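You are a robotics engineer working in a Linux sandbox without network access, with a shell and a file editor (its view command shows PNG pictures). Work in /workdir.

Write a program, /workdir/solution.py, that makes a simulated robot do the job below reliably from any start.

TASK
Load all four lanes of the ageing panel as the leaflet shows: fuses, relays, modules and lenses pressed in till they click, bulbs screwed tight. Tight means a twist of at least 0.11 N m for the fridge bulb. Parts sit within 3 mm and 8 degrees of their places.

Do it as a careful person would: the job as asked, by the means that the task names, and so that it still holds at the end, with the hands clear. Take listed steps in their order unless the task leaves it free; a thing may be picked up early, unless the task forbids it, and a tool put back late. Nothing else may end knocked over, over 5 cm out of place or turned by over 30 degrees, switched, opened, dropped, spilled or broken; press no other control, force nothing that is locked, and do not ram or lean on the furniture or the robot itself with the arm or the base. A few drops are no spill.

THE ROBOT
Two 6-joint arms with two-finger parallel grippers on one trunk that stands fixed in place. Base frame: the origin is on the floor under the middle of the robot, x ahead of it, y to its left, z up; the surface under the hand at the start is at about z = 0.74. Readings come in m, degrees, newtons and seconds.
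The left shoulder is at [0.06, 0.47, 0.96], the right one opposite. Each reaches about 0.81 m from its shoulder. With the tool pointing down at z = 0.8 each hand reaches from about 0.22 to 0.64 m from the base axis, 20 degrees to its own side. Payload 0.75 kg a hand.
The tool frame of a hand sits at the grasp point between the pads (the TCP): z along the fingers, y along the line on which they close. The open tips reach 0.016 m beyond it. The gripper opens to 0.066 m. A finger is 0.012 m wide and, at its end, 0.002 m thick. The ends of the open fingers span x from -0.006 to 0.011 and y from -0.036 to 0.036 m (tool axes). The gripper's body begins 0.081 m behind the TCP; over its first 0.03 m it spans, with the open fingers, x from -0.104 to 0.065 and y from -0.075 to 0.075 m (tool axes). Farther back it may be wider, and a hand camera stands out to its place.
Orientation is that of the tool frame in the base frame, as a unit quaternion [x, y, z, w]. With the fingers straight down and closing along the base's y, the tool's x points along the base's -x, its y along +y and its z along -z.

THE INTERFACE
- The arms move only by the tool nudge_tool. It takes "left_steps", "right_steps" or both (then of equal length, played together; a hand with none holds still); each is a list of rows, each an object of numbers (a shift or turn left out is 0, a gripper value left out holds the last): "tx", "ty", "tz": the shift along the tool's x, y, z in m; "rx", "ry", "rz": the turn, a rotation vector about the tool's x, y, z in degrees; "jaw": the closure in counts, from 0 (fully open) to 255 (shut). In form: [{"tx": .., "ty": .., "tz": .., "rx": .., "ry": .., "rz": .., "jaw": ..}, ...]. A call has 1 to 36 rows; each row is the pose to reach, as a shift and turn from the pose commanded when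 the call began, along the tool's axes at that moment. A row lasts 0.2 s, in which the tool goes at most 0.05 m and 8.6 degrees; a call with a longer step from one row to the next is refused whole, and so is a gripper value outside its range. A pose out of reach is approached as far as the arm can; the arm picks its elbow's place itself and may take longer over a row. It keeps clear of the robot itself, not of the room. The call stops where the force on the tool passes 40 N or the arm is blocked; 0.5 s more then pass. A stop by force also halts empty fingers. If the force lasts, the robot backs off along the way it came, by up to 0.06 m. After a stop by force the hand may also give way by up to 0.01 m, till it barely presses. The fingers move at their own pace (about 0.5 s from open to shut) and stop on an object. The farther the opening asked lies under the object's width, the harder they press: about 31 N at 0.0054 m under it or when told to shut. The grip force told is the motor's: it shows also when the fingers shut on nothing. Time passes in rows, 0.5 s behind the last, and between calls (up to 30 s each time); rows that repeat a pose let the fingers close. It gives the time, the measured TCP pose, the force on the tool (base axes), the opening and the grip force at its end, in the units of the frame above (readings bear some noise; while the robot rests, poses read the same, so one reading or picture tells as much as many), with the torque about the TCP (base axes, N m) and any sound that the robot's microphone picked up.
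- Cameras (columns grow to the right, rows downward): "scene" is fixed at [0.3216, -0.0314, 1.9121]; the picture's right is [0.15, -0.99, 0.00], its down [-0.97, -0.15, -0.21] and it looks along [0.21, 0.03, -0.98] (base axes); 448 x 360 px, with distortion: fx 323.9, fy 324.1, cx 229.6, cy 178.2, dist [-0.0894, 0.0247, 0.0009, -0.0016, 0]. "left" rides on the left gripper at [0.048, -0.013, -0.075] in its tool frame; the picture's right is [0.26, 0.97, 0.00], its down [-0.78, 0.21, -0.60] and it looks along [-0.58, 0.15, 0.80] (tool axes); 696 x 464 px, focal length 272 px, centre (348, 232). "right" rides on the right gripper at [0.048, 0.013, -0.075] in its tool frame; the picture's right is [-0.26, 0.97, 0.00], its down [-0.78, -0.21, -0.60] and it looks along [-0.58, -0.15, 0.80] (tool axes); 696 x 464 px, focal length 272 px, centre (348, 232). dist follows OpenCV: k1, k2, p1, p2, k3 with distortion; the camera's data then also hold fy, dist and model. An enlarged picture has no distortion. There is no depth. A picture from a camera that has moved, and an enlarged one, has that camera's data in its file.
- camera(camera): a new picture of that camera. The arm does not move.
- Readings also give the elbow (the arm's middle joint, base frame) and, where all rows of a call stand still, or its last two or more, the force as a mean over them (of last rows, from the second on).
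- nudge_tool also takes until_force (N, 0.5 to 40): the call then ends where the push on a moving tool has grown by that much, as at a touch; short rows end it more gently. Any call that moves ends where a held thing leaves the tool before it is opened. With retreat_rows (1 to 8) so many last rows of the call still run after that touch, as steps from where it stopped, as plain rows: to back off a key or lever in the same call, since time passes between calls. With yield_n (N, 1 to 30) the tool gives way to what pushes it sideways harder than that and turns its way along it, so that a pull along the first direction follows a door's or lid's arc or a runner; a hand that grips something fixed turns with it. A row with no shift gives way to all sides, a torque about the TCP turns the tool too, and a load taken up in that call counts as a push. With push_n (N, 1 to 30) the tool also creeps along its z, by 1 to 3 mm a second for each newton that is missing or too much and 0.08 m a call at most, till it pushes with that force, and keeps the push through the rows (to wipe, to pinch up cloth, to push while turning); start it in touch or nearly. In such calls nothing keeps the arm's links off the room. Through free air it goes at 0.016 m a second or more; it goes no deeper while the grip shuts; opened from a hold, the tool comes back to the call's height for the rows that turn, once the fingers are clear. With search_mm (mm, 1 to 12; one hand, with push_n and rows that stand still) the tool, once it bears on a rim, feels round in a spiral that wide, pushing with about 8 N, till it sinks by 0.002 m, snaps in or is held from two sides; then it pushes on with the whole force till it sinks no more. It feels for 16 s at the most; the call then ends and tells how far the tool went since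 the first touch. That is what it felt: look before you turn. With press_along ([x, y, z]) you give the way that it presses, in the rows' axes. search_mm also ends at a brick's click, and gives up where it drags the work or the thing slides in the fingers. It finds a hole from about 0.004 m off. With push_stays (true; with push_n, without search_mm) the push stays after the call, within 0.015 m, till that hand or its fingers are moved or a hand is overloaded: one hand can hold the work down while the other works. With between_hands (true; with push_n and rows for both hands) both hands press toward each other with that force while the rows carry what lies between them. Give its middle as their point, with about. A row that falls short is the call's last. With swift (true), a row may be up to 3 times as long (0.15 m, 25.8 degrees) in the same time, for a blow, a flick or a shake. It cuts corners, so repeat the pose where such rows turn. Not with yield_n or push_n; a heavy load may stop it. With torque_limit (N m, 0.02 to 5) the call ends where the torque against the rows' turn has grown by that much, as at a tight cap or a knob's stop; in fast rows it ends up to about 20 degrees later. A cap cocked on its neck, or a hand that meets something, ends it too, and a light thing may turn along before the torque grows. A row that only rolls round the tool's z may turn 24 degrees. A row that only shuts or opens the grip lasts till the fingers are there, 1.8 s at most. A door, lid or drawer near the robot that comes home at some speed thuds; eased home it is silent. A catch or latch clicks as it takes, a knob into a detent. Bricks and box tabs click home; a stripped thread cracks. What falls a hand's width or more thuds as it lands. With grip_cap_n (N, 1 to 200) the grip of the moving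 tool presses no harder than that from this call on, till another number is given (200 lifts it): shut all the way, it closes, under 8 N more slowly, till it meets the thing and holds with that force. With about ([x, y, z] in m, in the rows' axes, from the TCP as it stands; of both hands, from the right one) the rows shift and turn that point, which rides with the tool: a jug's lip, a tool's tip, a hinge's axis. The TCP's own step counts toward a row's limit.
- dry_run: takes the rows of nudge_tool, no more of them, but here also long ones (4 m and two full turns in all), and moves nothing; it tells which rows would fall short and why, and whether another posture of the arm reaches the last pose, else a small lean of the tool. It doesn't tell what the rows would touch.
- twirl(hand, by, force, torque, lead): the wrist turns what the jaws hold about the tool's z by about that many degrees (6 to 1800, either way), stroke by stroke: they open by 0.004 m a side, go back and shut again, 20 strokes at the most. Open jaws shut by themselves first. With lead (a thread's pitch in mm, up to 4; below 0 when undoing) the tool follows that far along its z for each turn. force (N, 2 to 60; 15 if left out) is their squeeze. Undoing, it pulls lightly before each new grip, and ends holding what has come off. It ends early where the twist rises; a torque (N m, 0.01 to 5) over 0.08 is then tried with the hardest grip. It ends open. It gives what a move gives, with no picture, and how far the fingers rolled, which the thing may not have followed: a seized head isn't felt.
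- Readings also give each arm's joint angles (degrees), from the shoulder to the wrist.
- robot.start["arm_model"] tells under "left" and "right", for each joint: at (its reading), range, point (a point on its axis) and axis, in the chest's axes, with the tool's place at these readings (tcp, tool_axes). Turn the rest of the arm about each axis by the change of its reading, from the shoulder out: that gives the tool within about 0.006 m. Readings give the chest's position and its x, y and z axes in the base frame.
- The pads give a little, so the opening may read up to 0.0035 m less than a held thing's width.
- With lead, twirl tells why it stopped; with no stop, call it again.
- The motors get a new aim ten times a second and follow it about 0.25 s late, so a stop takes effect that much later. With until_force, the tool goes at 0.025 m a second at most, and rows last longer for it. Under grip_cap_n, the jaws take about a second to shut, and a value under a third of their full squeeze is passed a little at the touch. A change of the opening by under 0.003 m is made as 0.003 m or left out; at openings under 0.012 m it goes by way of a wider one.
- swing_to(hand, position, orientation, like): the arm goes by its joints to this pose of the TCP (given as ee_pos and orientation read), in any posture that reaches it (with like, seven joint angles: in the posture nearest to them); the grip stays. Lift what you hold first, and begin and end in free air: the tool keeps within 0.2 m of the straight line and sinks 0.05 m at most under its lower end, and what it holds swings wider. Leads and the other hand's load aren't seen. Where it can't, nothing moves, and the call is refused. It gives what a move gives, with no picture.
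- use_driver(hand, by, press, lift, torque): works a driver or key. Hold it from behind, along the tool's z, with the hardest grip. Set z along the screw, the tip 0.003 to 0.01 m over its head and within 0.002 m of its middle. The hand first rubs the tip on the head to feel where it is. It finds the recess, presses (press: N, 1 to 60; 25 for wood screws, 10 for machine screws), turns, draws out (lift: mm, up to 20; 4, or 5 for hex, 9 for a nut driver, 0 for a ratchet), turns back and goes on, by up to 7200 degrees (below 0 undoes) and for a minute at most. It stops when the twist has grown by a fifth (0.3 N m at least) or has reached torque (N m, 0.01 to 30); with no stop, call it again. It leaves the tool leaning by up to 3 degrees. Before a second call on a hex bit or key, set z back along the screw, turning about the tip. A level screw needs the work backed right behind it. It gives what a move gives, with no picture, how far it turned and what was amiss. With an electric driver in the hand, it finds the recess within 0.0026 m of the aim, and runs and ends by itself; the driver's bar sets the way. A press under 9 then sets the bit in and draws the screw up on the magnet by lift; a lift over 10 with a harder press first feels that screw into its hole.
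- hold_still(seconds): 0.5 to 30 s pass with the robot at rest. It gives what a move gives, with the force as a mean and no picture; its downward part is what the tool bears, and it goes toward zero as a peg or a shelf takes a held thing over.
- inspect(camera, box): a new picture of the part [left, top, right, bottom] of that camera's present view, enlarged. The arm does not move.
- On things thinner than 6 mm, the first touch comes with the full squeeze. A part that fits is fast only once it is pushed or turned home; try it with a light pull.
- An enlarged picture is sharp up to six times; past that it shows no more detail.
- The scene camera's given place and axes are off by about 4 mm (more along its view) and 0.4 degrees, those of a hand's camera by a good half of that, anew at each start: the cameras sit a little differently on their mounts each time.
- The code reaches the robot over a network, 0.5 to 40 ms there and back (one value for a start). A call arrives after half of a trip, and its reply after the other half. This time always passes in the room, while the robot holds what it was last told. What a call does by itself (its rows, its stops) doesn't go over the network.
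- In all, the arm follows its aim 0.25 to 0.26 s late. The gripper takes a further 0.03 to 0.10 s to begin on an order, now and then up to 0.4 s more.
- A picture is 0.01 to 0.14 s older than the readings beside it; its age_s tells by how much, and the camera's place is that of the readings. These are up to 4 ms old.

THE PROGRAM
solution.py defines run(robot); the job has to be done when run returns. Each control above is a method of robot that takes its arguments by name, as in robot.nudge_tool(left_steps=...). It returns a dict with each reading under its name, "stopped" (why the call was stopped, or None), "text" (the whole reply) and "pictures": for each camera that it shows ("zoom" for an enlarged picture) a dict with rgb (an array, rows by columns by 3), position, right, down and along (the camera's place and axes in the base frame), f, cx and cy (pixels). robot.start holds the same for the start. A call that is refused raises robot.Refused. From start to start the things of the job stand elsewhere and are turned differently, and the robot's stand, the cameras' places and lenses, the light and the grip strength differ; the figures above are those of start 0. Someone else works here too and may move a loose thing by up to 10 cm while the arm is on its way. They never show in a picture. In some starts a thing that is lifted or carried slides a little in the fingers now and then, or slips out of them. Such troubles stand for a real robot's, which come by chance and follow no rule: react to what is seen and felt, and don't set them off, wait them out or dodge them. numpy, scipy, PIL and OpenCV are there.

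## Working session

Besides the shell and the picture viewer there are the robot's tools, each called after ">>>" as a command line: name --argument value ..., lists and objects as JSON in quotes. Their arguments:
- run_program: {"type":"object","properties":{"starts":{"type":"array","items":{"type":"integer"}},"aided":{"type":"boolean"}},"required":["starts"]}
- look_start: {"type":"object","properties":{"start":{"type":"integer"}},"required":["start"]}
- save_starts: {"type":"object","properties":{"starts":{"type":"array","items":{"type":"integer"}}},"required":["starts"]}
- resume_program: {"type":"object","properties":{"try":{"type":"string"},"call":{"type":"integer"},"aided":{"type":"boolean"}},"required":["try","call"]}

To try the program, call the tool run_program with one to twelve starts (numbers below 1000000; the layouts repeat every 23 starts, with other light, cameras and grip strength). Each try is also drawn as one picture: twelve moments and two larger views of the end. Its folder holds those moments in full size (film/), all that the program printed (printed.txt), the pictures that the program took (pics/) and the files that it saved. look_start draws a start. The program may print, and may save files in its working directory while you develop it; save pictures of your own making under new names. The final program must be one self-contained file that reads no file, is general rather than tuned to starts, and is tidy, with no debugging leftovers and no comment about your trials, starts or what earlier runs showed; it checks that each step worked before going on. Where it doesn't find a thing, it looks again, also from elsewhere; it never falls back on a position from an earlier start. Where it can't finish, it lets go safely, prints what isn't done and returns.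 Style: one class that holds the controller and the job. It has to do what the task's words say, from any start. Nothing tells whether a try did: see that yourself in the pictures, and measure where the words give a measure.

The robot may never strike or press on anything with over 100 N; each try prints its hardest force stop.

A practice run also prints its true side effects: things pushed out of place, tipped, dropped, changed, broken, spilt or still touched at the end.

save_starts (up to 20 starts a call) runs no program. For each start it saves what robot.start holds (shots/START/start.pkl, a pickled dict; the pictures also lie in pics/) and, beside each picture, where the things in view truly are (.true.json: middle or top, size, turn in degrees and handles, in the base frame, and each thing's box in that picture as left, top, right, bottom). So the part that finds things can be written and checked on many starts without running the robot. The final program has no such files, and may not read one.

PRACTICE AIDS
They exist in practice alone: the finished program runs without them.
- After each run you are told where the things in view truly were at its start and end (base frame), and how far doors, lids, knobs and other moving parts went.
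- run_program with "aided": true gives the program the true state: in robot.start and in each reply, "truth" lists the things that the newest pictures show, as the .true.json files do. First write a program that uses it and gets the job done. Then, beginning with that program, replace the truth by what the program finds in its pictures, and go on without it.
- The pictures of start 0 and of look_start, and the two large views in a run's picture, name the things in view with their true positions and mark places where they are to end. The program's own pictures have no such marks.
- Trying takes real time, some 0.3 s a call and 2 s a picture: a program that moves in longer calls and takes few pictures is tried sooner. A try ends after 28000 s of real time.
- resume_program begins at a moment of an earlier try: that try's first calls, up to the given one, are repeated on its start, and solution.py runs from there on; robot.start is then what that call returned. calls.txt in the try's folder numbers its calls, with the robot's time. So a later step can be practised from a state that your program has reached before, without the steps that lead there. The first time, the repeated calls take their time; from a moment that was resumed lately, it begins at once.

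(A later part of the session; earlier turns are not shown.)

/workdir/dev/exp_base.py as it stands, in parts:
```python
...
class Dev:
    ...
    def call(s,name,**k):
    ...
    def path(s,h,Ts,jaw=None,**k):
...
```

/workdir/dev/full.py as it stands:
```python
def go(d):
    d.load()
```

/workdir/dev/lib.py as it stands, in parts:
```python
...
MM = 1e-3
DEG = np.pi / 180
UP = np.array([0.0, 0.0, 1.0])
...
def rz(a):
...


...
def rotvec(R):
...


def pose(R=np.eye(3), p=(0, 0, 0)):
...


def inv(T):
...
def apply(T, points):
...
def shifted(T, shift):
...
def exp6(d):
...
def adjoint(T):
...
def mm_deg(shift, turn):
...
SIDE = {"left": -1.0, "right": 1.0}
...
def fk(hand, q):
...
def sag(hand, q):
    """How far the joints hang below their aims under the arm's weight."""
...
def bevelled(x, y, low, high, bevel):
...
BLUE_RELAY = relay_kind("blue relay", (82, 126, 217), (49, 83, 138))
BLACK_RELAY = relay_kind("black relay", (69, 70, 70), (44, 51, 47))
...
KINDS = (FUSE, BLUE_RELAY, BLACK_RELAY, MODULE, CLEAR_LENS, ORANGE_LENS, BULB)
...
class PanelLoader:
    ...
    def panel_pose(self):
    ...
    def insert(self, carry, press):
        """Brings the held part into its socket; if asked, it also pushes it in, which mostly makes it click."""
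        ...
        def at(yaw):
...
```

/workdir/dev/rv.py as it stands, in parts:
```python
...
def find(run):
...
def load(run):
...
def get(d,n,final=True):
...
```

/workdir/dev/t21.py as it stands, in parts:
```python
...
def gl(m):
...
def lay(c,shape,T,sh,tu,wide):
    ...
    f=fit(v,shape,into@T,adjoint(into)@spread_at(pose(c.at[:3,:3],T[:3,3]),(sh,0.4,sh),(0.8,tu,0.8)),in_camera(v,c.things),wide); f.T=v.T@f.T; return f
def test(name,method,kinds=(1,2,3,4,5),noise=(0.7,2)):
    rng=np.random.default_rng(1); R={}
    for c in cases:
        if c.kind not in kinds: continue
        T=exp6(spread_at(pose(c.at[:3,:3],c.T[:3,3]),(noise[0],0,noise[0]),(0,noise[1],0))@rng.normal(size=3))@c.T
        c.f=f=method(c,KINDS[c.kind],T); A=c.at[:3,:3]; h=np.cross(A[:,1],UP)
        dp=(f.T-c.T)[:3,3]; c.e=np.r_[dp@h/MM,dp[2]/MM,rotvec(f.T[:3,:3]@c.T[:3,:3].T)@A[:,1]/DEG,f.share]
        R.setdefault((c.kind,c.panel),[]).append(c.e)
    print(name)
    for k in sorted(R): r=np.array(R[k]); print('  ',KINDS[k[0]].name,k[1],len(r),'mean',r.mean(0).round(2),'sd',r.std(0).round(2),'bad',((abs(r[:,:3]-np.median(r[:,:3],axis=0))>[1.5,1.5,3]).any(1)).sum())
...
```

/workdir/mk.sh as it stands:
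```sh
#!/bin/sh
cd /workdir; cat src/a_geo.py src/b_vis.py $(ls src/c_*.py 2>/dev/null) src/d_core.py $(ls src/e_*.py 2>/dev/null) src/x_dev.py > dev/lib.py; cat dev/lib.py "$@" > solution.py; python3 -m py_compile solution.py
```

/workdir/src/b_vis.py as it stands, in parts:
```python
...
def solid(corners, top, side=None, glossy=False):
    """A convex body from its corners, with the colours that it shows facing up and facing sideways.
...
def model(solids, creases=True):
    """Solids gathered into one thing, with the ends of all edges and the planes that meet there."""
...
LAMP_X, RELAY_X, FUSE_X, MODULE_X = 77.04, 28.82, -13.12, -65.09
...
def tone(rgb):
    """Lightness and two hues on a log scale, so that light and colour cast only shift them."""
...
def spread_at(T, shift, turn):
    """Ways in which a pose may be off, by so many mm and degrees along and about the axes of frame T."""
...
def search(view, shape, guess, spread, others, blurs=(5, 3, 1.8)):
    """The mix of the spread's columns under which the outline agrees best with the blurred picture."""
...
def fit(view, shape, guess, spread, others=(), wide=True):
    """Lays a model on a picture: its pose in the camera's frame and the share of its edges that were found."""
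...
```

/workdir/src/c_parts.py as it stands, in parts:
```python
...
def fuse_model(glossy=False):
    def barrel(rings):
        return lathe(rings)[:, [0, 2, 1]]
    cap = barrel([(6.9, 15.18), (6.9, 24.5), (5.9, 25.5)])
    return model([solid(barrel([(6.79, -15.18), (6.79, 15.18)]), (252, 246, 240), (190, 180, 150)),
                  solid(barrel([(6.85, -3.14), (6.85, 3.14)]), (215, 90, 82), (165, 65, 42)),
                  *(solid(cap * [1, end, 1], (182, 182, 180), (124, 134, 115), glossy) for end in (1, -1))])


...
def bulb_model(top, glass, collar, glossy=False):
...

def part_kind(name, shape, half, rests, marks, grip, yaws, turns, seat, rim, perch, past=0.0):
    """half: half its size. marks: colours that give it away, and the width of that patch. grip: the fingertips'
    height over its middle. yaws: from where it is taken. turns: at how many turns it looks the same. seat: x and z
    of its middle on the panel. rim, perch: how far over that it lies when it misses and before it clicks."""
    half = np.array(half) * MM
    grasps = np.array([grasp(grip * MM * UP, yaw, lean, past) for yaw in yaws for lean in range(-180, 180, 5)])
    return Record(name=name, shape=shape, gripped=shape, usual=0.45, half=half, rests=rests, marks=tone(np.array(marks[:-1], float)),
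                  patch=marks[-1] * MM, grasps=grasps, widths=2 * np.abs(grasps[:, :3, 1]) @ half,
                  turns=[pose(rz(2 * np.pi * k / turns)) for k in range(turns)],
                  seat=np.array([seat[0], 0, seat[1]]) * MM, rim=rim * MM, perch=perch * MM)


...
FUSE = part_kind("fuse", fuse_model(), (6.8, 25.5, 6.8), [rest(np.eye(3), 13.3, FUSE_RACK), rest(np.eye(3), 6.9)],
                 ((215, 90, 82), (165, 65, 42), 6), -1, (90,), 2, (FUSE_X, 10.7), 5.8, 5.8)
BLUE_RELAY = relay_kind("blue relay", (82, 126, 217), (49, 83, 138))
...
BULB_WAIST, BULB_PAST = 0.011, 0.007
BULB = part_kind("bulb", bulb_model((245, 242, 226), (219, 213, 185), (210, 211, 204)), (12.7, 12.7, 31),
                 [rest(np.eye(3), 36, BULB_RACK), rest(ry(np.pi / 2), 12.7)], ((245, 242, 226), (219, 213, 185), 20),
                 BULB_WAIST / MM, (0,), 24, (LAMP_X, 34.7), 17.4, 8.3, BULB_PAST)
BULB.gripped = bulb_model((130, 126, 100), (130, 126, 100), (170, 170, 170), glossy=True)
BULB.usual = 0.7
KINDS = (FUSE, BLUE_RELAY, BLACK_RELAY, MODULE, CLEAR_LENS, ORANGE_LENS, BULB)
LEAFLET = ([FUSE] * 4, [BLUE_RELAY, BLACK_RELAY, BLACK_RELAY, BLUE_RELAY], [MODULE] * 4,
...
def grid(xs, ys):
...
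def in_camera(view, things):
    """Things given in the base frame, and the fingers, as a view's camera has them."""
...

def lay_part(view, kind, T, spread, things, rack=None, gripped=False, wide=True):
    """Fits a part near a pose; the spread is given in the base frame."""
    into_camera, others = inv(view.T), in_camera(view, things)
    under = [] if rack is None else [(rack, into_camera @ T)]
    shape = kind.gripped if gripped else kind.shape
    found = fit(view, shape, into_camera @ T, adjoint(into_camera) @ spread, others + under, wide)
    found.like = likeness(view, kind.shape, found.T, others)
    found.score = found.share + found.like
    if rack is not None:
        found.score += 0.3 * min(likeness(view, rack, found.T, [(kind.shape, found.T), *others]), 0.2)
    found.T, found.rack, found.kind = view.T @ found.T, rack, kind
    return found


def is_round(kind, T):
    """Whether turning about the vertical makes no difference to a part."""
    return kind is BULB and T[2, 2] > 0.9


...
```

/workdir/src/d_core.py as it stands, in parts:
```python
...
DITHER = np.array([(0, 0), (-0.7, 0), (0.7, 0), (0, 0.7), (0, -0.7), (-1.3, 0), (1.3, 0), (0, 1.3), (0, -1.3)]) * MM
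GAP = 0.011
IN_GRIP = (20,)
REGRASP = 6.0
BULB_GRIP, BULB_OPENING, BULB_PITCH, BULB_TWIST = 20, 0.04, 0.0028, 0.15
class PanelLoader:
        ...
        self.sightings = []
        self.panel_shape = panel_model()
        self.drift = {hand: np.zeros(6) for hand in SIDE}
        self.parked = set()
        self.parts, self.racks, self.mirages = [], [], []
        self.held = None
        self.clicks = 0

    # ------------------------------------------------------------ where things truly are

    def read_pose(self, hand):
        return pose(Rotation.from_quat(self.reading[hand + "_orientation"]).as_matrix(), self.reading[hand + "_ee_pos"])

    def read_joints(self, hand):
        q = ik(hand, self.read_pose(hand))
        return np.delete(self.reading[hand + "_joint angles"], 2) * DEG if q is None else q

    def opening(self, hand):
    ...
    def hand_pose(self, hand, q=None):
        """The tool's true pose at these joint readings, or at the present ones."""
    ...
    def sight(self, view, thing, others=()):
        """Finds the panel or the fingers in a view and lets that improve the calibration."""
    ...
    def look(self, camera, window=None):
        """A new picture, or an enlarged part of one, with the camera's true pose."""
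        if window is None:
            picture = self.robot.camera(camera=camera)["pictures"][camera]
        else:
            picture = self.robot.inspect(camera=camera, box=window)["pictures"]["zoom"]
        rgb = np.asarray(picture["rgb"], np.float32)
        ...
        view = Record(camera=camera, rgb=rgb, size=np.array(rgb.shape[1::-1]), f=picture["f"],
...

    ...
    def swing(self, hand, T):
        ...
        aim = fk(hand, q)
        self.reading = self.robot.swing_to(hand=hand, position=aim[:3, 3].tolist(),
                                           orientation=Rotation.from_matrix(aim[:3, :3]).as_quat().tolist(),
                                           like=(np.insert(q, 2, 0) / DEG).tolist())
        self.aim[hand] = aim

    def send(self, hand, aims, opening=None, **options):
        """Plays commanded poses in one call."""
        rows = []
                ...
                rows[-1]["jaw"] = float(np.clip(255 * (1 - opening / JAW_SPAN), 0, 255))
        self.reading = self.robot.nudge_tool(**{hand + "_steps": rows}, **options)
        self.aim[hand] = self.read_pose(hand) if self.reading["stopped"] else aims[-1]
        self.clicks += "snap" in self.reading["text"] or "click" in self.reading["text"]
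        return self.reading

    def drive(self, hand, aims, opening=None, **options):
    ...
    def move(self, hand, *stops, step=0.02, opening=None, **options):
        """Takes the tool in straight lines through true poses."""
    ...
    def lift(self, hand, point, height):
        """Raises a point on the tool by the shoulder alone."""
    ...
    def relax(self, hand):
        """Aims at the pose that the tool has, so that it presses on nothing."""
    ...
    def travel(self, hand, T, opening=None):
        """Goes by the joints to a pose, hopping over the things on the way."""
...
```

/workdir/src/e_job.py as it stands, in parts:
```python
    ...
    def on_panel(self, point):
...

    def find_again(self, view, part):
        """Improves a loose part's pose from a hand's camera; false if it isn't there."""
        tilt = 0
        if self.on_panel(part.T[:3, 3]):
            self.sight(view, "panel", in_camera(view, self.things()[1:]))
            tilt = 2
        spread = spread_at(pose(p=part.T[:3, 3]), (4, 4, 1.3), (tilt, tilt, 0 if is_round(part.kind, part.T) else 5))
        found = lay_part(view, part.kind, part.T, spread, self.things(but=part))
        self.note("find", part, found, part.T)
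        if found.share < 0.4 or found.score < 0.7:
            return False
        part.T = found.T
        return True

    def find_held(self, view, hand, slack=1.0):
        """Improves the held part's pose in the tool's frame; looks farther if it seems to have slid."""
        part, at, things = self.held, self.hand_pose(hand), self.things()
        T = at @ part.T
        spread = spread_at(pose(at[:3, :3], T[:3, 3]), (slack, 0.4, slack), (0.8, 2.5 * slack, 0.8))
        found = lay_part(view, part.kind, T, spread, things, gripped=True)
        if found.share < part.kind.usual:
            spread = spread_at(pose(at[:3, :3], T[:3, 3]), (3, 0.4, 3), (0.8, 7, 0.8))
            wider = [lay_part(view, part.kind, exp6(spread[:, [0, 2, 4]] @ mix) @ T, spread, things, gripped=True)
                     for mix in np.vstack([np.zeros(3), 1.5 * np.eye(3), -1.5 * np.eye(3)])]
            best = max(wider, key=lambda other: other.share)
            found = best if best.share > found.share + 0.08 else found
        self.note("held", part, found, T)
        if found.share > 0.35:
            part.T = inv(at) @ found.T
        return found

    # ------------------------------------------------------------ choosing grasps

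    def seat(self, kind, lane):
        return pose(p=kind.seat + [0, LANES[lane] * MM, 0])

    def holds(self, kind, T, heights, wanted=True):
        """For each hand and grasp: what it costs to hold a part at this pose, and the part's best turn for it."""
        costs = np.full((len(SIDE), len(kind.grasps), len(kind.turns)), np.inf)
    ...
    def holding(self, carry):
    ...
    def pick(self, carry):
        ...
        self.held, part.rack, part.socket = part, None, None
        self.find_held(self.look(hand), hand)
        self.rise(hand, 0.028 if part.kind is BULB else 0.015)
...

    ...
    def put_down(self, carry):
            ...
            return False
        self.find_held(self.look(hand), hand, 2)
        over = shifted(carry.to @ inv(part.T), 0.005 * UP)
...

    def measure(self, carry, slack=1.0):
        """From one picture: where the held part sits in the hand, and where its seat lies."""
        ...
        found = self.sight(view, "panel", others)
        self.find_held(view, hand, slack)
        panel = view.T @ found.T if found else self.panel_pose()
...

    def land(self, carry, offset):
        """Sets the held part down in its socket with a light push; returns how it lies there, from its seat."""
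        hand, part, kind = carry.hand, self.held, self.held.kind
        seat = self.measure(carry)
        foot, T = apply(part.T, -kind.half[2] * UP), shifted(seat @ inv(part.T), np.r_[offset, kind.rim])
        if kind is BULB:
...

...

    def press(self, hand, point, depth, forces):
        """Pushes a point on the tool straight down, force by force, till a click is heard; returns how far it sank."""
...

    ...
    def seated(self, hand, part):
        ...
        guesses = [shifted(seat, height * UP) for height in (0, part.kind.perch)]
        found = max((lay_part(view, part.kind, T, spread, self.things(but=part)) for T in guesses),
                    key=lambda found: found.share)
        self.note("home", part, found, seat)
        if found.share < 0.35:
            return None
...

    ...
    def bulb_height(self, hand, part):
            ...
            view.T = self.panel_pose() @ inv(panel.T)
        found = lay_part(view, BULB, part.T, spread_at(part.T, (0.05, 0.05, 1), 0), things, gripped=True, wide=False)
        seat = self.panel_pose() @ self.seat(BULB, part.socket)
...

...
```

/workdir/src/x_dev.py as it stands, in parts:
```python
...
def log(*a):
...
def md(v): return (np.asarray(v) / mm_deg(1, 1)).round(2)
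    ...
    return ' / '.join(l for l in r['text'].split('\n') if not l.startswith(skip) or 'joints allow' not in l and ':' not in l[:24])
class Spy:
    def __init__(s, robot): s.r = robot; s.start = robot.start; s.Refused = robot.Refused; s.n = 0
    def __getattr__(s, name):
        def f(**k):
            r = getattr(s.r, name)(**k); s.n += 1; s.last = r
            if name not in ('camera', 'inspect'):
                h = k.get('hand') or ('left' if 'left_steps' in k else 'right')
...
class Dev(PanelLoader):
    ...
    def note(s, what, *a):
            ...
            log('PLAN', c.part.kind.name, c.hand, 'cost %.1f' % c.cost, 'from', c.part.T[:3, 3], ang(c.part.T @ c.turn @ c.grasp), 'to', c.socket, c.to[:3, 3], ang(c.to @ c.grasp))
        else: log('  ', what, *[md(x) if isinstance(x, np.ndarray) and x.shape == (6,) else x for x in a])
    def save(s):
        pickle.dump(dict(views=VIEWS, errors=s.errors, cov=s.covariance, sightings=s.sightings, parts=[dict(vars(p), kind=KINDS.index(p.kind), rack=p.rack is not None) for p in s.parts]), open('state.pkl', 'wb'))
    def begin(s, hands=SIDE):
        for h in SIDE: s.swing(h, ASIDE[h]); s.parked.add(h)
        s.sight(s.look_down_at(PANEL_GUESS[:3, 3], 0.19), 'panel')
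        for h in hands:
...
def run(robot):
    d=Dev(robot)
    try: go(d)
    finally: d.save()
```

```bash
cd /workdir && cat > dev/t22.py <<'E'
from t21 import *
def rm(top,side,base):
    return model([solid(bevelled(11, 14, -18, -10.8, 0.8), base,base,True), solid(bevelled(11.02, 14.02, -12.9, 18, 1.4), top, side)], creases=False)
for k in KINDS: k.g=k.shape
ref={}
for c in cases:
    k=KINDS[c.kind]; c.T=lay(c,gl(k.shape),lay(c,k.shape,c.T,1,2.5,True).T,1,2.5,False).T
def two(c,k,T,sh,tu,wide):
    return lay(c,gl(k.g),lay(c,k.g,T,sh,tu,wide).T,1,2.5,False)
NM=[0]
def full(c,k,T):
    f=two(c,k,T,1,2.5,False); w=two(c,k,T,2,5,True)
    f=w if w.share>f.share+0.02 else f
    if f.share<0.84:
        NM[0]+=1
        S=spread_at(pose(c.at[:3,:3],T[:3,3]),(3,0,3),(0,7,0))
        w=max((two(c,k,exp6(S@m)@T,3,7,True) for m in np.vstack([np.zeros(3),1.5*np.eye(3),-1.5*np.eye(3)])),key=lambda f:f.share)
        f=w if w.share>f.share+0.04 else f
    return f
for name in ('plain','dark'):
    if name=='dark': BLUE_RELAY.g=rm((95,115,185),(27,55,110),(125,118,98)); BLACK_RELAY.g=rm((69,70,70),(22,25,24),(125,118,98))
    for noise in ((0.5,1.5),(3,8)):
        NM[0]=0; test(name+str(noise),full,kinds=(1,2,3,4,5) if name=='plain' else (1,2),noise=noise); print('   multi',NM)
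E
cd dev; time python3 t22.py
```

```text
plain(0.5, 1.5)
   blue relay False 11 mean [-0.01 -0.01 -0.11  0.93] sd [0.07 0.06 0.28 0.03] bad 0
   blue relay True 10 mean [-0.09  0.   -0.15  0.94] sd [0.16 0.1  0.69 0.03] bad 0
   black relay False 6 mean [ 0.01 -0.11  0.41  0.92] sd [0.18 0.23 0.67 0.03] bad 0
   black relay True 2 mean [0.01 0.01 0.04 0.97] sd [0.01 0.   0.   0.01] bad 0
   module False 8 mean [-0.01  0.01 -0.    0.95] sd [0.   0.01 0.02 0.01] bad 0
   module True 12 mean [-0.02  0.02  0.02  0.93] sd [0.05 0.08 0.05 0.02] bad 0
   clear lens False 4 mean [-0.    0.    0.01  0.99] sd [0.01 0.01 0.01 0.  ] bad 0
   clear lens True 6 mean [-0.    0.   -0.    0.98] sd [0.   0.   0.01 0.02] bad 0
   orange lens False 4 mean [-0.    0.    0.01  0.97] sd [0.   0.   0.01 0.01] bad 0
   orange lens True 6 mean [ 0.   -0.    0.    0.97] sd [0.   0.   0.   0.01] bad 0
   multi [1]
plain(3, 8)
   blue relay False 11 mean [ 0.22 -0.42 -2.93  0.93] sd [0.83 1.46 8.29 0.03] bad 1
   blue relay True 10 mean [-3.56 -7.53 -1.67  0.9 ] sd [ 7.49 15.15  2.69  0.06] bad 2
   black relay False 6 mean [ 3.02 -8.5  -6.43  0.88] sd [ 6.42 16.93 11.05  0.06] bad 2
   black relay True 2 mean [0.04 0.01 0.33 0.98] sd [0.01 0.02 0.23 0.01] bad 0
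   module False 8 mean [-0.01  0.01 -0.    0.95] sd [0.   0.01 0.02 0.01] bad 0
   module True 12 mean [-0.93  0.    0.04  0.89] sd [3.01 0.11 0.08 0.12] bad 1
   clear lens False 4 mean [ 0.02 -0.    0.03  0.99] sd [0.02 0.01 0.02 0.  ] bad 0
   clear lens True 6 mean [-6.54 -7.62 -4.63  0.92] sd [10.1  16.24  8.24  0.15] bad 2
   orange lens False 4 mean [-0.01  0.01  0.    0.97] sd [0.   0.01 0.01 0.01] bad 0
   orange lens True 6 mean [-0.    0.    0.    0.97] sd [0.01 0.01 0.01 0.01] bad 0
   multi [13]
dark(0.5, 1.5)
   blue relay False 11 mean [-0.02  0.01 -0.13  0.93] sd [0.11 0.09 0.39 0.02] bad 0
   blue relay True 10 mean [-0.09  0.02 -0.36  0.93] sd [0.12 0.12 0.73 0.03] bad 0
   black relay False 6 mean [-0.13 -0.09 -0.24  0.92] sd [0.19 0.21 0.96 0.03] bad 0
   black relay True 2 mean [-0.06 -0.04 -0.86  0.96] sd [0.   0.03 0.27 0.01] bad 0
   multi [0]
dark(3, 8)
   blue relay False 11 mean [-0.07 -0.36  0.03  0.93] sd [0.19 0.81 0.75 0.02] bad 2
   blue relay True 10 mean [ 0.45 -1.98 -5.01  0.91] sd [ 1.31  5.39 13.42  0.03] bad 2
   black relay False 6 mean [-0.15 -0.24 -1.52  0.91] sd [0.15 0.6  1.32 0.03] bad 1
   black relay True 2 mean [-0.06 -0.04 -0.87  0.96] sd [0.   0.03 0.3  0.01] bad 0
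   multi [5]
real	0m41.131s
user	0m38.653s
sys	0m3.715s
```

```bash
cd /workdir/dev && python3 - <<'E'
s=open('t21.py').read()
s=s.replace("T=exp6(spread_at(pose(c.at[:3,:3],c.T[:3,3]),(noise[0],0,noise[0]),(0,noise[1],0))@rng.normal(size=3))@c.T","T=slid(c,c.T,rng.normal(size=3)*[noise[0],noise[0],noise[1]])")
s=s.replace("def test(","def slid(c,T,m):\n    F=pose(c.at[:3,:3],T[:3,3]); return F@exp6(mm_deg((m[0],0,m[1]),(0,m[2],0)))@inv(F)@T\ndef test(")
open('t21.py','w').write(s)
s=open('t22.py').read()
s=s.replace("exp6(S@m)@T","slid(c,T,m*[3,3,7])").replace("for noise in ((0.5,1.5),(3,8))","for noise in ((3,8),(5,15))")
open('t22.py','w').write(s)
E
time python3 t22.py
```

```text
plain(3, 8)
   blue relay False 11 mean [-0.03  0.02 -0.21  0.94] sd [0.12 0.11 0.4  0.02] bad 0
   blue relay True 10 mean [ 0.04 -0.03  0.17  0.92] sd [0.18 0.14 0.63 0.03] bad 0
   black relay False 6 mean [-0.15 -0.   -0.05  0.92] sd [0.16 0.2  1.11 0.02] bad 0
   black relay True 2 mean [ 0.02 -0.    0.05  0.97] sd [0.02 0.01 0.04 0.01] bad 0
   module False 8 mean [-0.01  0.01  0.    0.95] sd [0.   0.01 0.02 0.01] bad 0
   module True 12 mean [-0.02  0.02  0.02  0.92] sd [0.05 0.08 0.05 0.02] bad 0
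   clear lens False 4 mean [-0.01  0.    0.01  0.99] sd [0.04 0.02 0.01 0.  ] bad 0
   clear lens True 6 mean [-0.    0.   -0.02  0.98] sd [0.   0.01 0.05 0.02] bad 0
   orange lens False 4 mean [-0.    0.    0.    0.97] sd [0.   0.01 0.01 0.01] bad 0
   orange lens True 6 mean [-0.    0.   -0.    0.97] sd [0.   0.   0.01 0.01] bad 0
   multi [0]
plain(5, 15)
   blue relay False 11 mean [-0.04  0.02 -0.11  0.93] sd [0.12 0.1  0.46 0.02] bad 0
   blue relay True 10 mean [ 0.11 -0.06  0.24  0.93] sd [0.44 0.29 1.77 0.02] bad 1
   black relay False 6 mean [-0.05 -0.39 -1.57  0.89] sd [0.26 0.95 3.48 0.04] bad 1
   black relay True 2 mean [-0.04 -0.02 -0.44  0.98] sd [0.03 0.02 0.55 0.01] bad 0
   module False 8 mean [-0.01  0.01  0.    0.95] sd [0.01 0.02 0.02 0.01] bad 0
   module True 12 mean [-0.02  0.03  0.03  0.92] sd [0.05 0.07 0.06 0.02] bad 0
   clear lens False 4 mean [0.   0.   0.01 0.99] sd [0.04 0.03 0.03 0.01] bad 0
   clear lens True 6 mean [-0.   -0.   -0.    0.98] sd [0.   0.   0.01 0.02] bad 0
   orange lens False 4 mean [-0.    0.    0.    0.97] sd [0.   0.01 0.01 0.01] bad 0
   orange lens True 6 mean [-0.    0.   -0.    0.97] sd [0.01 0.01 0.01 0.01] bad 0
   multi [7]
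dark(3, 8)
   blue relay False 11 mean [-0.02  0.01 -0.14  0.93] sd [0.13 0.11 0.44 0.03] bad 0
   blue relay True 10 mean [ 0.11  0.01 -0.49  0.93] sd [0.57 0.16 1.01 0.02] bad 1
   black relay False 6 mean [-0.14 -0.19 -1.31  0.91] sd [0.17 0.54 0.93 0.02] bad 0
   black relay True 2 mean [-0.06 -0.04 -0.86  0.96] sd [0.01 0.03 0.3  0.  ] bad 0
   multi [2]
dark(5, 15)
   blue relay False 11 mean [0.23 0.15 0.73 0.93] sd [0.89 0.43 2.9  0.03] bad 1
   blue relay True 10 mean [-0.12 -0.53  0.15  0.92] sd [0.27 1.21 1.72 0.02] bad 2
   black relay False 6 mean [ 0.36 -0.35  0.59  0.91] sd [1.35 1.03 7.24 0.03] bad 2
   black relay True 2 mean [-0.06 -0.03 -0.84  0.96] sd [0.01 0.03 0.27 0.  ] bad 0
   multi [5]
real	0m41.390s
user	0m38.595s
sys	0m4.148s
```

```bash
cd /workdir && python3 - <<'E'
p='src/c_parts.py'; s=open(p).read()
s=s.replace("cap = barrel([(6.9, 15.18), (6.9, 24.5), (5.9, 25.5)])","cap = barrel([(7, 15.18), (7, 24.4), (5.9, 25.5)])")
s=s.replace('''return Record(name=name, shape=shape, gripped=shape, usual=0.45, half=half, rests=rests, marks=tone(np.array(marks[:-1], float)),
                  patch=marks[-1] * MM, grasps=grasps, widths=2 * np.abs(grasps[:, :3, 1]) @ half,''','''return Record(name=name, shape=shape, near=near or shape, half=half, rests=rests,
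                  marks=tone(np.array(marks[:-1], float)), patch=marks[-1] * MM,
                  grasps=grasps, widths=2 * np.abs(grasps[:, :3, 1]) @ half,''')
s=s.replace("turns, seat, rim, perch, past=0.0):","turns, seat, rim, perch, past=0.0, near=None):")
s=s.replace('''rim, perch: how far over that it lies when it misses and before it clicks."""''','''rim, perch: how far over that it lies when it misses and before it clicks.
    near: its look from close by, if that is another."""''')
s=s.replace("(FUSE_X, 10.7), 5.8, 5.8)","(FUSE_X, 10.7), 5.8, 5.8, near=fuse_model(True))")
s=s.replace('''17.4, 8.3, BULB_PAST)
BULB.gripped = bulb_model((130, 126, 100), (130, 126, 100), (170, 170, 170), glossy=True)
BULB.usual = 0.7
''','''17.4, 8.3, BULB_PAST,
                 bulb_model((130, 126, 100), (130, 126, 100), (170, 170, 170), True))
''')
s=s.replace('''def lay_part(view, kind, T, spread, things, rack=None, gripped=False, wide=True):''','''def lay_part(view, kind, T, spread, things, rack=None):''')
s=s.replace('''    shape = kind.gripped if gripped else kind.shape
    found = fit(view, shape, into_camera @ T, adjoint(into_camera) @ spread, others + under, wide)
''','''    found = fit(view, kind.shape, into_camera @ T, adjoint(into_camera) @ spread, others + under)
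''')
s=s.replace('''def is_round(kind, T):''','''def lay_closely(view, shape, T, spread, things, wide=True):
    """Fits a part that is close to the camera and in the hand's shade: by its colours, then by any edges."""
    into_camera, others = inv(view.T), in_camera(view, things)
    spread = adjoint(into_camera) @ spread
    rough = fit(view, shape, into_camera @ T, spread, others, wide)
    found = fit(view, Record(**vars(shape) | {"glossy": shape.glossy | True}), rough.T, spread / 2, others, False)
    found.T, found.like = view.T @ found.T, rough.share
    return found


def is_round(kind, T):''')
open(p,'w').write(s)
E
./mk.sh dev/full.py; cat > dev/t23.py <<'E'
# find_again offline: true places and wrong ones
import sys,re; sys.path.insert(0,'/workdir/dev')
from rv import *
R={}
for run in sys.argv[1:]:
    d=load(run); n=0; seen=set(); P=d.panel_pose()
    for l in open(find(run)+'/dev.txt'):
        l=l.strip()
        if l.startswith('#'): n=int(l.split()[0][1:])
        if not l.startswith('find '): continue
        kind=[k for k in KINDS if l.startswith('find '+k.name)][0]; at=np.array([float(x) for x in re.search(r'at \[([^\]]*)\]',l).group(1).split()])*MM
        key=(kind.name,*(at/0.02).round()); old=[float(x) for x in re.search(r'(-?\d\.\d\d) (-?\d\.\d\d)',l).groups()]
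        if key in seen or n+1 not in d.V: continue
        seen.add(key); v=get(d,n+1); t=[t for t in v.truth or [] if kind.name in t['name'] and np.linalg.norm(t['centre']-at)<0.02]
        if kind is not BULB and (not t or t[0]['tilt']>15): print('skip',run,n,kind.name,old); continue
        T=pose(rz((t[0]['yaw']+90)*DEG) if t else np.eye(3),at); things=[(d.panel_shape,P)]
        rng=np.random.default_rng(n); out=[]
        for sh in (rng.normal(size=2)*2.5,(0,28),(28,0),(-20,-20)):
            G=shifted(T,np.r_[sh,0]*MM); f=lay_closely(v,kind.near,G,spread_at(pose(p=G[:3,3]),(4,4,1.3),(0,0,0 if kind is BULB else 5)),things)
            out+=[f.share,f.like,np.linalg.norm((f.T-T)[:3,3])/MM]
        R.setdefault(kind.name,[]).append(old+out)
for k,r in R.items(): print(k); print(np.array(r).round(2))
E
time python3 dev/t23.py 35:1 35:3 35:2
```

```text
skip 35:1 898 clear lens [1.0, 0.45]
skip 35:3 920 fuse [0.77, 0.36]
skip 35:3 939 blue relay [0.0, -1.43]
skip 35:2 1546 blue relay [0.49, 0.37]
skip 35:2 2150 blue relay [0.47, 0.23]
fuse
[[ 0.76  0.42  0.92  0.72  0.72  0.36  0.27 13.76  0.36  0.34 19.06  0.33  0.3  24.63]
 [ 0.73  0.31  0.89  0.89  0.37  0.7   0.49 12.5   0.38  0.28 31.12  0.55  0.37 30.82]
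 [ 0.8   0.39  0.9   0.73  1.01  0.38  0.27 48.57  0.62  0.48 16.5   0.35  0.21 26.09]
 [ 0.76  0.39  0.93  0.72  1.02  0.33  0.19 40.97  0.4   0.31 24.96  0.26  0.15 26.48]
 [ 0.77  0.4   0.95  0.72  0.81  0.36  0.24 14.29  0.3   0.25 14.9   0.27  0.14 25.15]
 [ 0.81  0.4   0.9   0.73  1.37  0.52  0.35 47.04  0.31  0.24 24.61  0.4   0.3  19.25]
 [ 0.74  0.33  0.98  0.93  2.22  0.38  0.29 31.43  0.36  0.31 32.51  0.49  0.37 35.16]
 [ 0.83  0.39  0.96  0.81  1.76  0.5   0.32 48.74  0.72  0.55 17.18  0.32  0.18 26.55]
 [ 0.82  0.38  0.94  0.79  1.9   0.52  0.29 44.81  0.51  0.39 24.16  0.29  0.16 27.4 ]
 [ 0.82  0.38  0.96  0.78  2.    0.25  0.16 10.1   0.69  0.47 18.65  0.27  0.17 27.62]
 [ 0.82  0.43  0.96  0.74  1.    0.34  0.22 13.95  0.37  0.36 29.12  0.42  0.36 17.22]
 [ 0.79  0.28  0.94  0.97  0.86  0.74  0.5  14.33  0.33  0.3  30.62  0.63  0.51 15.15]
 [ 0.85  0.36  0.97  0.8   1.12  0.46  0.33 48.94  0.75  0.49 15.77  0.35  0.18 25.08]
 [ 0.82  0.35  0.94  0.76  1.18  0.36  0.23 41.27  0.74  0.46 16.99  0.34  0.17 26.15]]
blue relay
[[ 0.65  0.58  0.92  0.67  1.74  0.92  0.66  1.76  0.17  0.12 30.78  0.92  0.58  1.85]
 [ 0.78  0.65  0.95  0.79  0.95  0.96  0.79  0.95  0.95  0.79  0.95  0.54  0.43 21.49]
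 [ 0.89  0.42  0.95  0.88  0.66  0.22  0.19 24.18  0.52  0.43 30.45  0.95  0.88  0.66]
 [ 0.79  0.58  0.91  0.8   2.1   0.65  0.4   3.54  0.21  0.17 35.09  0.89  0.5   2.09]
 [ 0.83  0.72  1.    0.81  2.57  1.    0.81  2.57  1.    0.81  2.56  0.61  0.4  20.91]
 [ 0.85  0.42  0.97  0.85  2.52  0.16  0.12 19.96  0.97  0.87  2.52  0.97  0.84  2.52]
 [ 0.83  0.73  0.98  0.83  0.68  0.96  0.82  0.69  0.22  0.16 31.71  0.97  0.84  0.69]
 [ 0.81  0.66  0.97  0.81  0.94  0.97  0.8   0.94  0.96  0.17  0.84  0.55  0.43 17.64]
 [ 0.82  0.37  0.95  0.82  1.08  0.2   0.12 22.8   0.94  0.85  1.1   0.31  0.23 17.94]]
black relay
[[ 0.64  0.59  0.75  0.66  0.39  0.74  0.65  0.39  0.75  0.62  0.38  0.4   0.29 24.04]
 [ 0.62  0.63  0.77  0.63  0.44  0.69  0.54  3.41  0.75  0.65  0.43  0.08  0.01 30.56]
 [ 0.72  0.79  0.87  0.72  0.44  0.53  0.4   4.25  0.9   0.19  0.55  0.54  0.4  59.76]
 [ 0.6   0.6   0.72  0.56  2.83  0.73  0.63  2.83  0.71  0.56  2.82  0.38  0.16 23.7 ]
 [ 0.77  0.41  0.81  0.77  3.04  0.81  0.6   3.26  0.84  0.79  3.22  0.56  0.49 24.46]
 [ 0.95  0.75  0.95  0.93  1.01  0.95  0.91  1.04  0.2   0.05 22.72  0.85  0.85 20.24]
 [ 0.76  0.8   0.91  0.76  0.7   0.66  0.43  2.19  0.26  0.17  9.27  0.59  0.46 61.63]
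 [ 0.8   0.54  0.94  0.81  0.88  0.93  0.85  0.91  0.49  0.36 18.38  0.92  0.36  0.83]]
module
[[ 0.98  0.41  0.98  0.98  0.49  0.27  0.28 22.53  0.19  0.15 28.64  0.51  0.44 11.64]
 [ 0.98  0.47  0.99  0.99  0.1   0.28  0.26 22.98  0.49  0.45 11.87  0.08  0.1  25.38]
 [ 0.98  0.27  0.98  0.98  0.35  0.28  0.25 22.82  0.52  0.49 11.86  0.1   0.1  26.26]
 [ 0.96  0.6   0.98  0.96  1.02  0.23  0.21 24.75  0.62  0.51 11.39  0.55  0.47 11.88]
 [ 0.98  0.55  0.98  0.98  1.98  0.23  0.23 22.21  0.54  0.49 10.1   0.52  0.45 13.52]
 [ 0.98  0.48  0.98  0.98  2.15  0.24  0.23 22.56  0.54  0.52  9.98  0.13  0.12 24.72]
 [ 0.98  0.51  0.75  0.73  5.57  0.29  0.12 38.46  0.6   0.52 10.05  0.58  0.48 12.72]
 [ 0.98  0.51  0.98  0.98  2.41  0.24  0.23 22.93  0.33  0.28 20.98  0.53  0.45 14.26]
 [ 0.98  0.36  0.98  0.98  2.28  0.26  0.25 23.95  0.33  0.29 22.39  0.53  0.46 13.71]
 [ 0.97  0.56  0.97  0.97  0.1   0.31  0.23 22.88  0.68  0.57 11.48  0.19  0.12 24.31]]
orange lens
[[ 0.96  0.39  0.99  0.97  0.44  0.43  0.4  10.19  0.99  0.97  0.44  0.44  0.42 27.17]
 [ 1.    0.6   1.    1.    0.16  0.31  0.32 12.23  1.    1.    0.15  0.25  0.24 13.9 ]
 [ 0.99  0.71  0.99  1.    1.92  0.3   0.3  13.55  0.5   0.39  9.65  0.7   0.6  10.17]
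 [ 0.83  0.58  1.    0.83  2.56  0.56  0.37  5.02  0.56  0.41  5.02  0.58  0.57  7.09]
 [ 1.    0.89  1.    1.    0.2   1.    1.    0.2   1.    1.    0.22  0.08  0.07 23.88]]
clear lens
[[ 1.    0.71  1.    1.    0.24  0.21  0.18 12.5   1.    1.    0.24  0.24  0.23 16.52]
 [ 1.    0.78  1.    1.    0.86  0.15  0.15 17.27  1.    1.    0.86  0.22  0.21 18.12]
 [ 1.    0.73  1.    1.    1.78  0.17  0.03 42.81  1.    1.    1.78  1.    1.    1.78]
 [ 1.    0.8   0.99  0.99  2.35  0.06  0.16 27.38  0.99  0.99  2.34  0.99  1.    2.35]
 [ 1.    0.88  1.    1.    0.15  0.36  0.25 16.88  1.    0.99  0.15  0.69  0.72 22.75]]
bulb
[[ 0.69 -0.28  0.76  0.76  0.9   0.26  0.26 25.02  0.76  0.76  0.9   0.38  0.38 28.73]
 [ 0.7  -0.27  0.8   0.79  1.06  0.27  0.26 25.17  0.2   0.2  16.14  0.37  0.4  31.02]
 [ 0.72  0.56  0.83  0.83  2.    0.21  0.2  28.11  0.25  0.27 19.57  0.36  0.38 31.97]
 [ 1.    0.72  1.    1.    2.28  0.25  0.25 28.14  0.12  0.14 30.51  0.53  0.2   2.73]
 [ 0.78  0.51  0.85  0.84  1.42  0.3   0.31 24.64  0.22  0.23 16.77  0.71  0.73 11.66]
 [ 0.72  0.63  0.84  0.84  0.53  0.22  0.2  24.25  0.84  0.83  0.51  0.68  0.7  11.23]
 [ 0.8   0.69  0.8   0.8   0.51  0.31  0.29 18.83  0.1   0.1  31.65  0.69  0.65 11.23]
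 [ 0.57 -0.3   0.8   0.8   1.16  0.29  0.28 31.98  0.29  0.26  7.7   0.48  0.53 32.25]]
real	0m24.950s
user	0m22.961s
sys	0m2.679s
```

```bash
cd /workdir && python3 - <<'E'
p='src/d_core.py'; s=open(p).read()
s=s.replace('''    # ------------------------------------------------------------ where things truly are
''','''    def call(self, control, **arguments):
        """Works one of the robot's controls and listens for a click."""
        reply = getattr(self.robot, control)(**arguments)
        self.clicks += "snap" in reply["text"] or "click" in reply["text"]
        return reply

    # ------------------------------------------------------------ where things truly are
''')
s=s.replace('self.robot.camera(camera=camera)','self.call("camera", camera=camera)').replace('self.robot.inspect(camera=camera, box=window)','self.call("inspect", camera=camera, box=window)')
s=s.replace('''self.robot.swing_to(hand=hand, position=aim[:3, 3].tolist(),
                                           orientation=Rotation.from_matrix(aim[:3, :3]).as_quat().tolist(),
                                           like=(np.insert(q, 2, 0) / DEG).tolist())''','''self.call("swing_to", hand=hand, position=aim[:3, 3].tolist(),
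                                 orientation=Rotation.from_matrix(aim[:3, :3]).as_quat().tolist(),
                                 like=(np.insert(q, 2, 0) / DEG).tolist())''')
s=s.replace('''        """Plays commanded poses in one call."""''','''        """Plays commanded poses in one call; after a stop both arms aim to stay where they are."""''')
s=s.replace('''        self.reading = self.robot.nudge_tool(**{hand + "_steps": rows}, **options)
        self.aim[hand] = self.read_pose(hand) if self.reading["stopped"] else aims[-1]
        self.clicks += "snap" in self.reading["text"] or "click" in self.reading["text"]
        return self.reading
''','''        self.reading = self.call("nudge_tool", **{hand + "_steps": rows}, **options)
        self.aim[hand] = aims[-1]
        if self.reading["stopped"]:
            self.aim = {arm: self.resting_aim(arm) for arm in SIDE}
        return self.reading

    def resting_aim(self, hand):
        q = self.read_joints(hand)
        return fk(hand, q - sag(hand, q))
''')
s=s.replace("IN_GRIP = (20,)\n","")
open(p,'w').write(s)

p='src/e_job.py'; s=open(p).read()
a=s.index("    def find_again("); b=s.index("    # ------------------------------------------------------------ choosing grasps")
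s=s[:a]+'''    def find_again(self, view, part):
        """Improves a loose part's pose from a hand's camera; false if it isn't there."""
        tilt, things = 0, self.things(but=part)
        if self.on_panel(part.T[:3, 3]):
            self.sight(view, "panel", in_camera(view, self.things()[1:]))
            tilt = 2

        def lay(shift):
            T = shifted(part.T, np.r_[shift, 0])
            spread = spread_at(pose(p=T[:3, 3]), (4, 4, 1.3), (tilt, tilt, 0 if is_round(part.kind, T) else 5))
            return lay_closely(view, part.kind.near, T, spread, things)

        found = lay((0, 0))
        if found.share < 0.85:
            found = surer(found, map(lay, grid(*[(-0.012, 0.012)] * 2)))
        self.note("find", part, found, part.T)
        if found.share > 0.65:
            part.T = found.T
        return found.share > 0.65

    def find_held(self, view, hand):
        """Improves the held part's pose in the tool's frame; looks farther if it seems to have slid."""
        part, at, things = self.held, self.hand_pose(hand), self.things()
        axes = pose(at[:3, :3], apply(at, part.T[:3, 3]))

        def lay(slide, slack=3):
            T = axes @ exp6(mm_deg((slide[0], 0, slide[1]), (0, slide[2], 0))) @ inv(axes) @ at @ part.T
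            spread = spread_at(axes, (slack, 0.4, slack), (0.8, 2.5 * slack, 0.8))
            return lay_closely(view, part.kind.near, T, spread, things, slack > 1)

        found = surer(lay((0, 0, 0), 1), [lay((0, 0, 0), 2)])
        if found.share < 0.84:
            found = surer(found, map(lay, np.vstack([np.eye(3), -np.eye(3)]) * (5, 5, 12)))
        self.note("held", part, found, at @ part.T)
        if found.share > 0.5:
            part.T = inv(at) @ found.T

'''+s[b:]
s=s.replace("self.find_held(self.look(hand), hand, 2)","self.find_held(self.look(hand), hand)")
s=s.replace("def measure(self, carry, slack=1.0):","def measure(self, carry):").replace("self.find_held(view, hand, slack)","self.find_held(view, hand)")
a=s.index("        seat = self.measure(carry)\n        T = self.hand_pose(hand) @ part.T"); b=s.index("    def press(self")
s=s[:a]+'''        return self.held_off(carry, self.measure(carry))

    def held_off(self, carry, seat):
        """How far the held part is shifted and turned from a seat."""
        T = self.hand_pose(carry.hand) @ self.held.T
        return np.r_[(T - seat)[:3, 3], rotvec(T[:3, :3] @ seat[:3, :3].T)]

    def approach(self, carry):
        """Brings the held part over its socket, and then straight down to just over the rim."""
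        hand, part = carry.hand, self.held
        seat = self.measure(carry)
        heights = max(self.held_off(carry, seat)[2], part.kind.rim + 0.004), part.kind.rim + 0.004
        self.move(hand, *(shifted(seat @ inv(part.T), height * UP) for height in heights), step=0.005)

    def insert(self, carry, press):
        """Brings the held part into its socket; if asked, it also pushes it in, which mostly makes it click."""
        hand, part, kind = carry.hand, self.held, self.held.kind
        seat, blocked = self.panel_pose() @ pose(carry.to[:3, :3], self.seat(kind, carry.socket)[:3, 3]), 0
        self.travel(hand, shifted(seat @ inv(part.T), (kind.rim + 0.016) * UP))
        offset = np.zeros(2)
        for _ in range(14):
            if not self.holding(carry):
                return False
            if (np.abs(self.held_off(carry, seat)) > mm_deg((4, 4, kind.rim / MM + 8), 2.5)).any():
                self.approach(carry)
            off, clicks = self.land(carry, offset), self.clicks
            self.note("off", off)
            sunk, miss = kind.rim - off[2], np.abs(off[:2] - offset).max()
            if not self.holding(carry):
                return False
            if kind is BULB:
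                if sunk > 5 * MM:
                    return True
                blocked += 1
                offset = DITHER[blocked % len(DITHER)]
            elif not press:
                if miss < 1.6 * MM and sunk > -3 * MM:
                    return True
            elif sunk > 1.5 * MM or miss < (0.8 if kind is FUSE else 1.1) * MM and sunk > -3 * MM:
                sunk += self.press(hand, part.T[:3, 3], off[2], (12,))
                if self.clicks == clicks and (sunk > 1.3 * MM or kind is FUSE):
                    sunk += self.press(hand, part.T[:3, 3], kind.rim - sunk, (20,))
                if self.clicks > clicks or sunk > 1.3 * MM and kind is not FUSE:
                    return True
                if kind is FUSE:
                    tilt = self.held_off(carry, self.measure(carry))[3]
                    self.note("NOTE", "tilt", round(tilt / DEG, 1))
                    if abs(tilt) < 2 * DEG:
                        return True
                    offset = np.array([0, np.clip(off[1] - np.sign(tilt) * MM, -2.5 * MM, 2.5 * MM)])
                else:
                    blocked += 1
                    offset = DITHER[blocked % len(DITHER)]
            self.relax(hand)
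            self.lift(hand, part.T[:3, 3], max(kind.rim - self.held_off(carry, seat)[2], 0) + 0.004)
        return False

'''+s[b:]
s=s.replace('''        found = max((lay_part(view, part.kind, T, spread, self.things(but=part)) for T in guesses),
                    key=lambda found: found.share)
        self.note("home", part, found, seat)
        if found.share < 0.35:''','''        found = max((lay_closely(view, part.kind.near, T, spread, self.things(but=part)) for T in guesses),
                    key=lambda found: found.share + found.like)
        self.note("home", part, found, seat)
        if found.share < 0.55:''')
s=s.replace("found = lay_part(view, BULB, part.T, spread_at(part.T, (0.05, 0.05, 1), 0), things, gripped=True, wide=False)","found = lay_closely(view, BULB.near, part.T, spread_at(part.T, (0.05, 0.05, 1), 0), things, wide=False)")
open(p,'w').write(s)
p='src/c_parts.py'; s=open(p).read()
s=s.replace('''def is_round(kind, T):''','''def surer(found, others):
    """A fit, unless one of the others is clearly better."""
    return max([found, *others], key=lambda other: other.share + 0.03 * (other is found))


def is_round(kind, T):''')
open(p,'w').write(s)

p='src/x_dev.py'; s=open(p).read()
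s=s.replace('''            if name not in ('camera', 'inspect'):''','''            if s.n > CAP[0]: raise Abort('cap')
            if name in ('camera', 'inspect') and 'heard' in r['text']: log('   #%d' % s.n, 'picture w 0 0', [l for l in r['text'].split('\\n') if 'heard' in l])
            if name not in ('camera', 'inspect'):''')
s=s.replace("class Spy:","CAP = [1400]\nclass Abort(BaseException): pass\nclass Spy:")
s=s.replace('''        else: log('  ', what, *[md(x) if isinstance(x, np.ndarray) and x.shape == (6,) else x for x in a])
''','''        else: log('  ', what, *[md(x) if isinstance(x, np.ndarray) and x.shape == (6,) else x for x in a])
        if what == 'TROUBLE':
            s.troubles = getattr(s, 'troubles', []) + [a[0]]
            if s.fatal(s.troubles): raise Abort(a[0])
    def fatal(s, t): return len(t) > 3 or t[-1] != 'pick' or s.held is not None
''')
s=s.replace('''    try: go(d)
''','''    try: go(d)
    except Abort as e: log('   NOTE ABORT', e); print('ABORT', e)
''')
open(p,'w').write(s)
E
grep -n "gripped\|usual\|IN_GRIP" src/*.py; ./mk.sh dev/full.py; python3 -c "import sys; sys.path.insert(0,'dev'); import lib"
```

```text
src/c_parts.py:127:    """The picture's tones, shifted so that the table has its usual colour."""
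```

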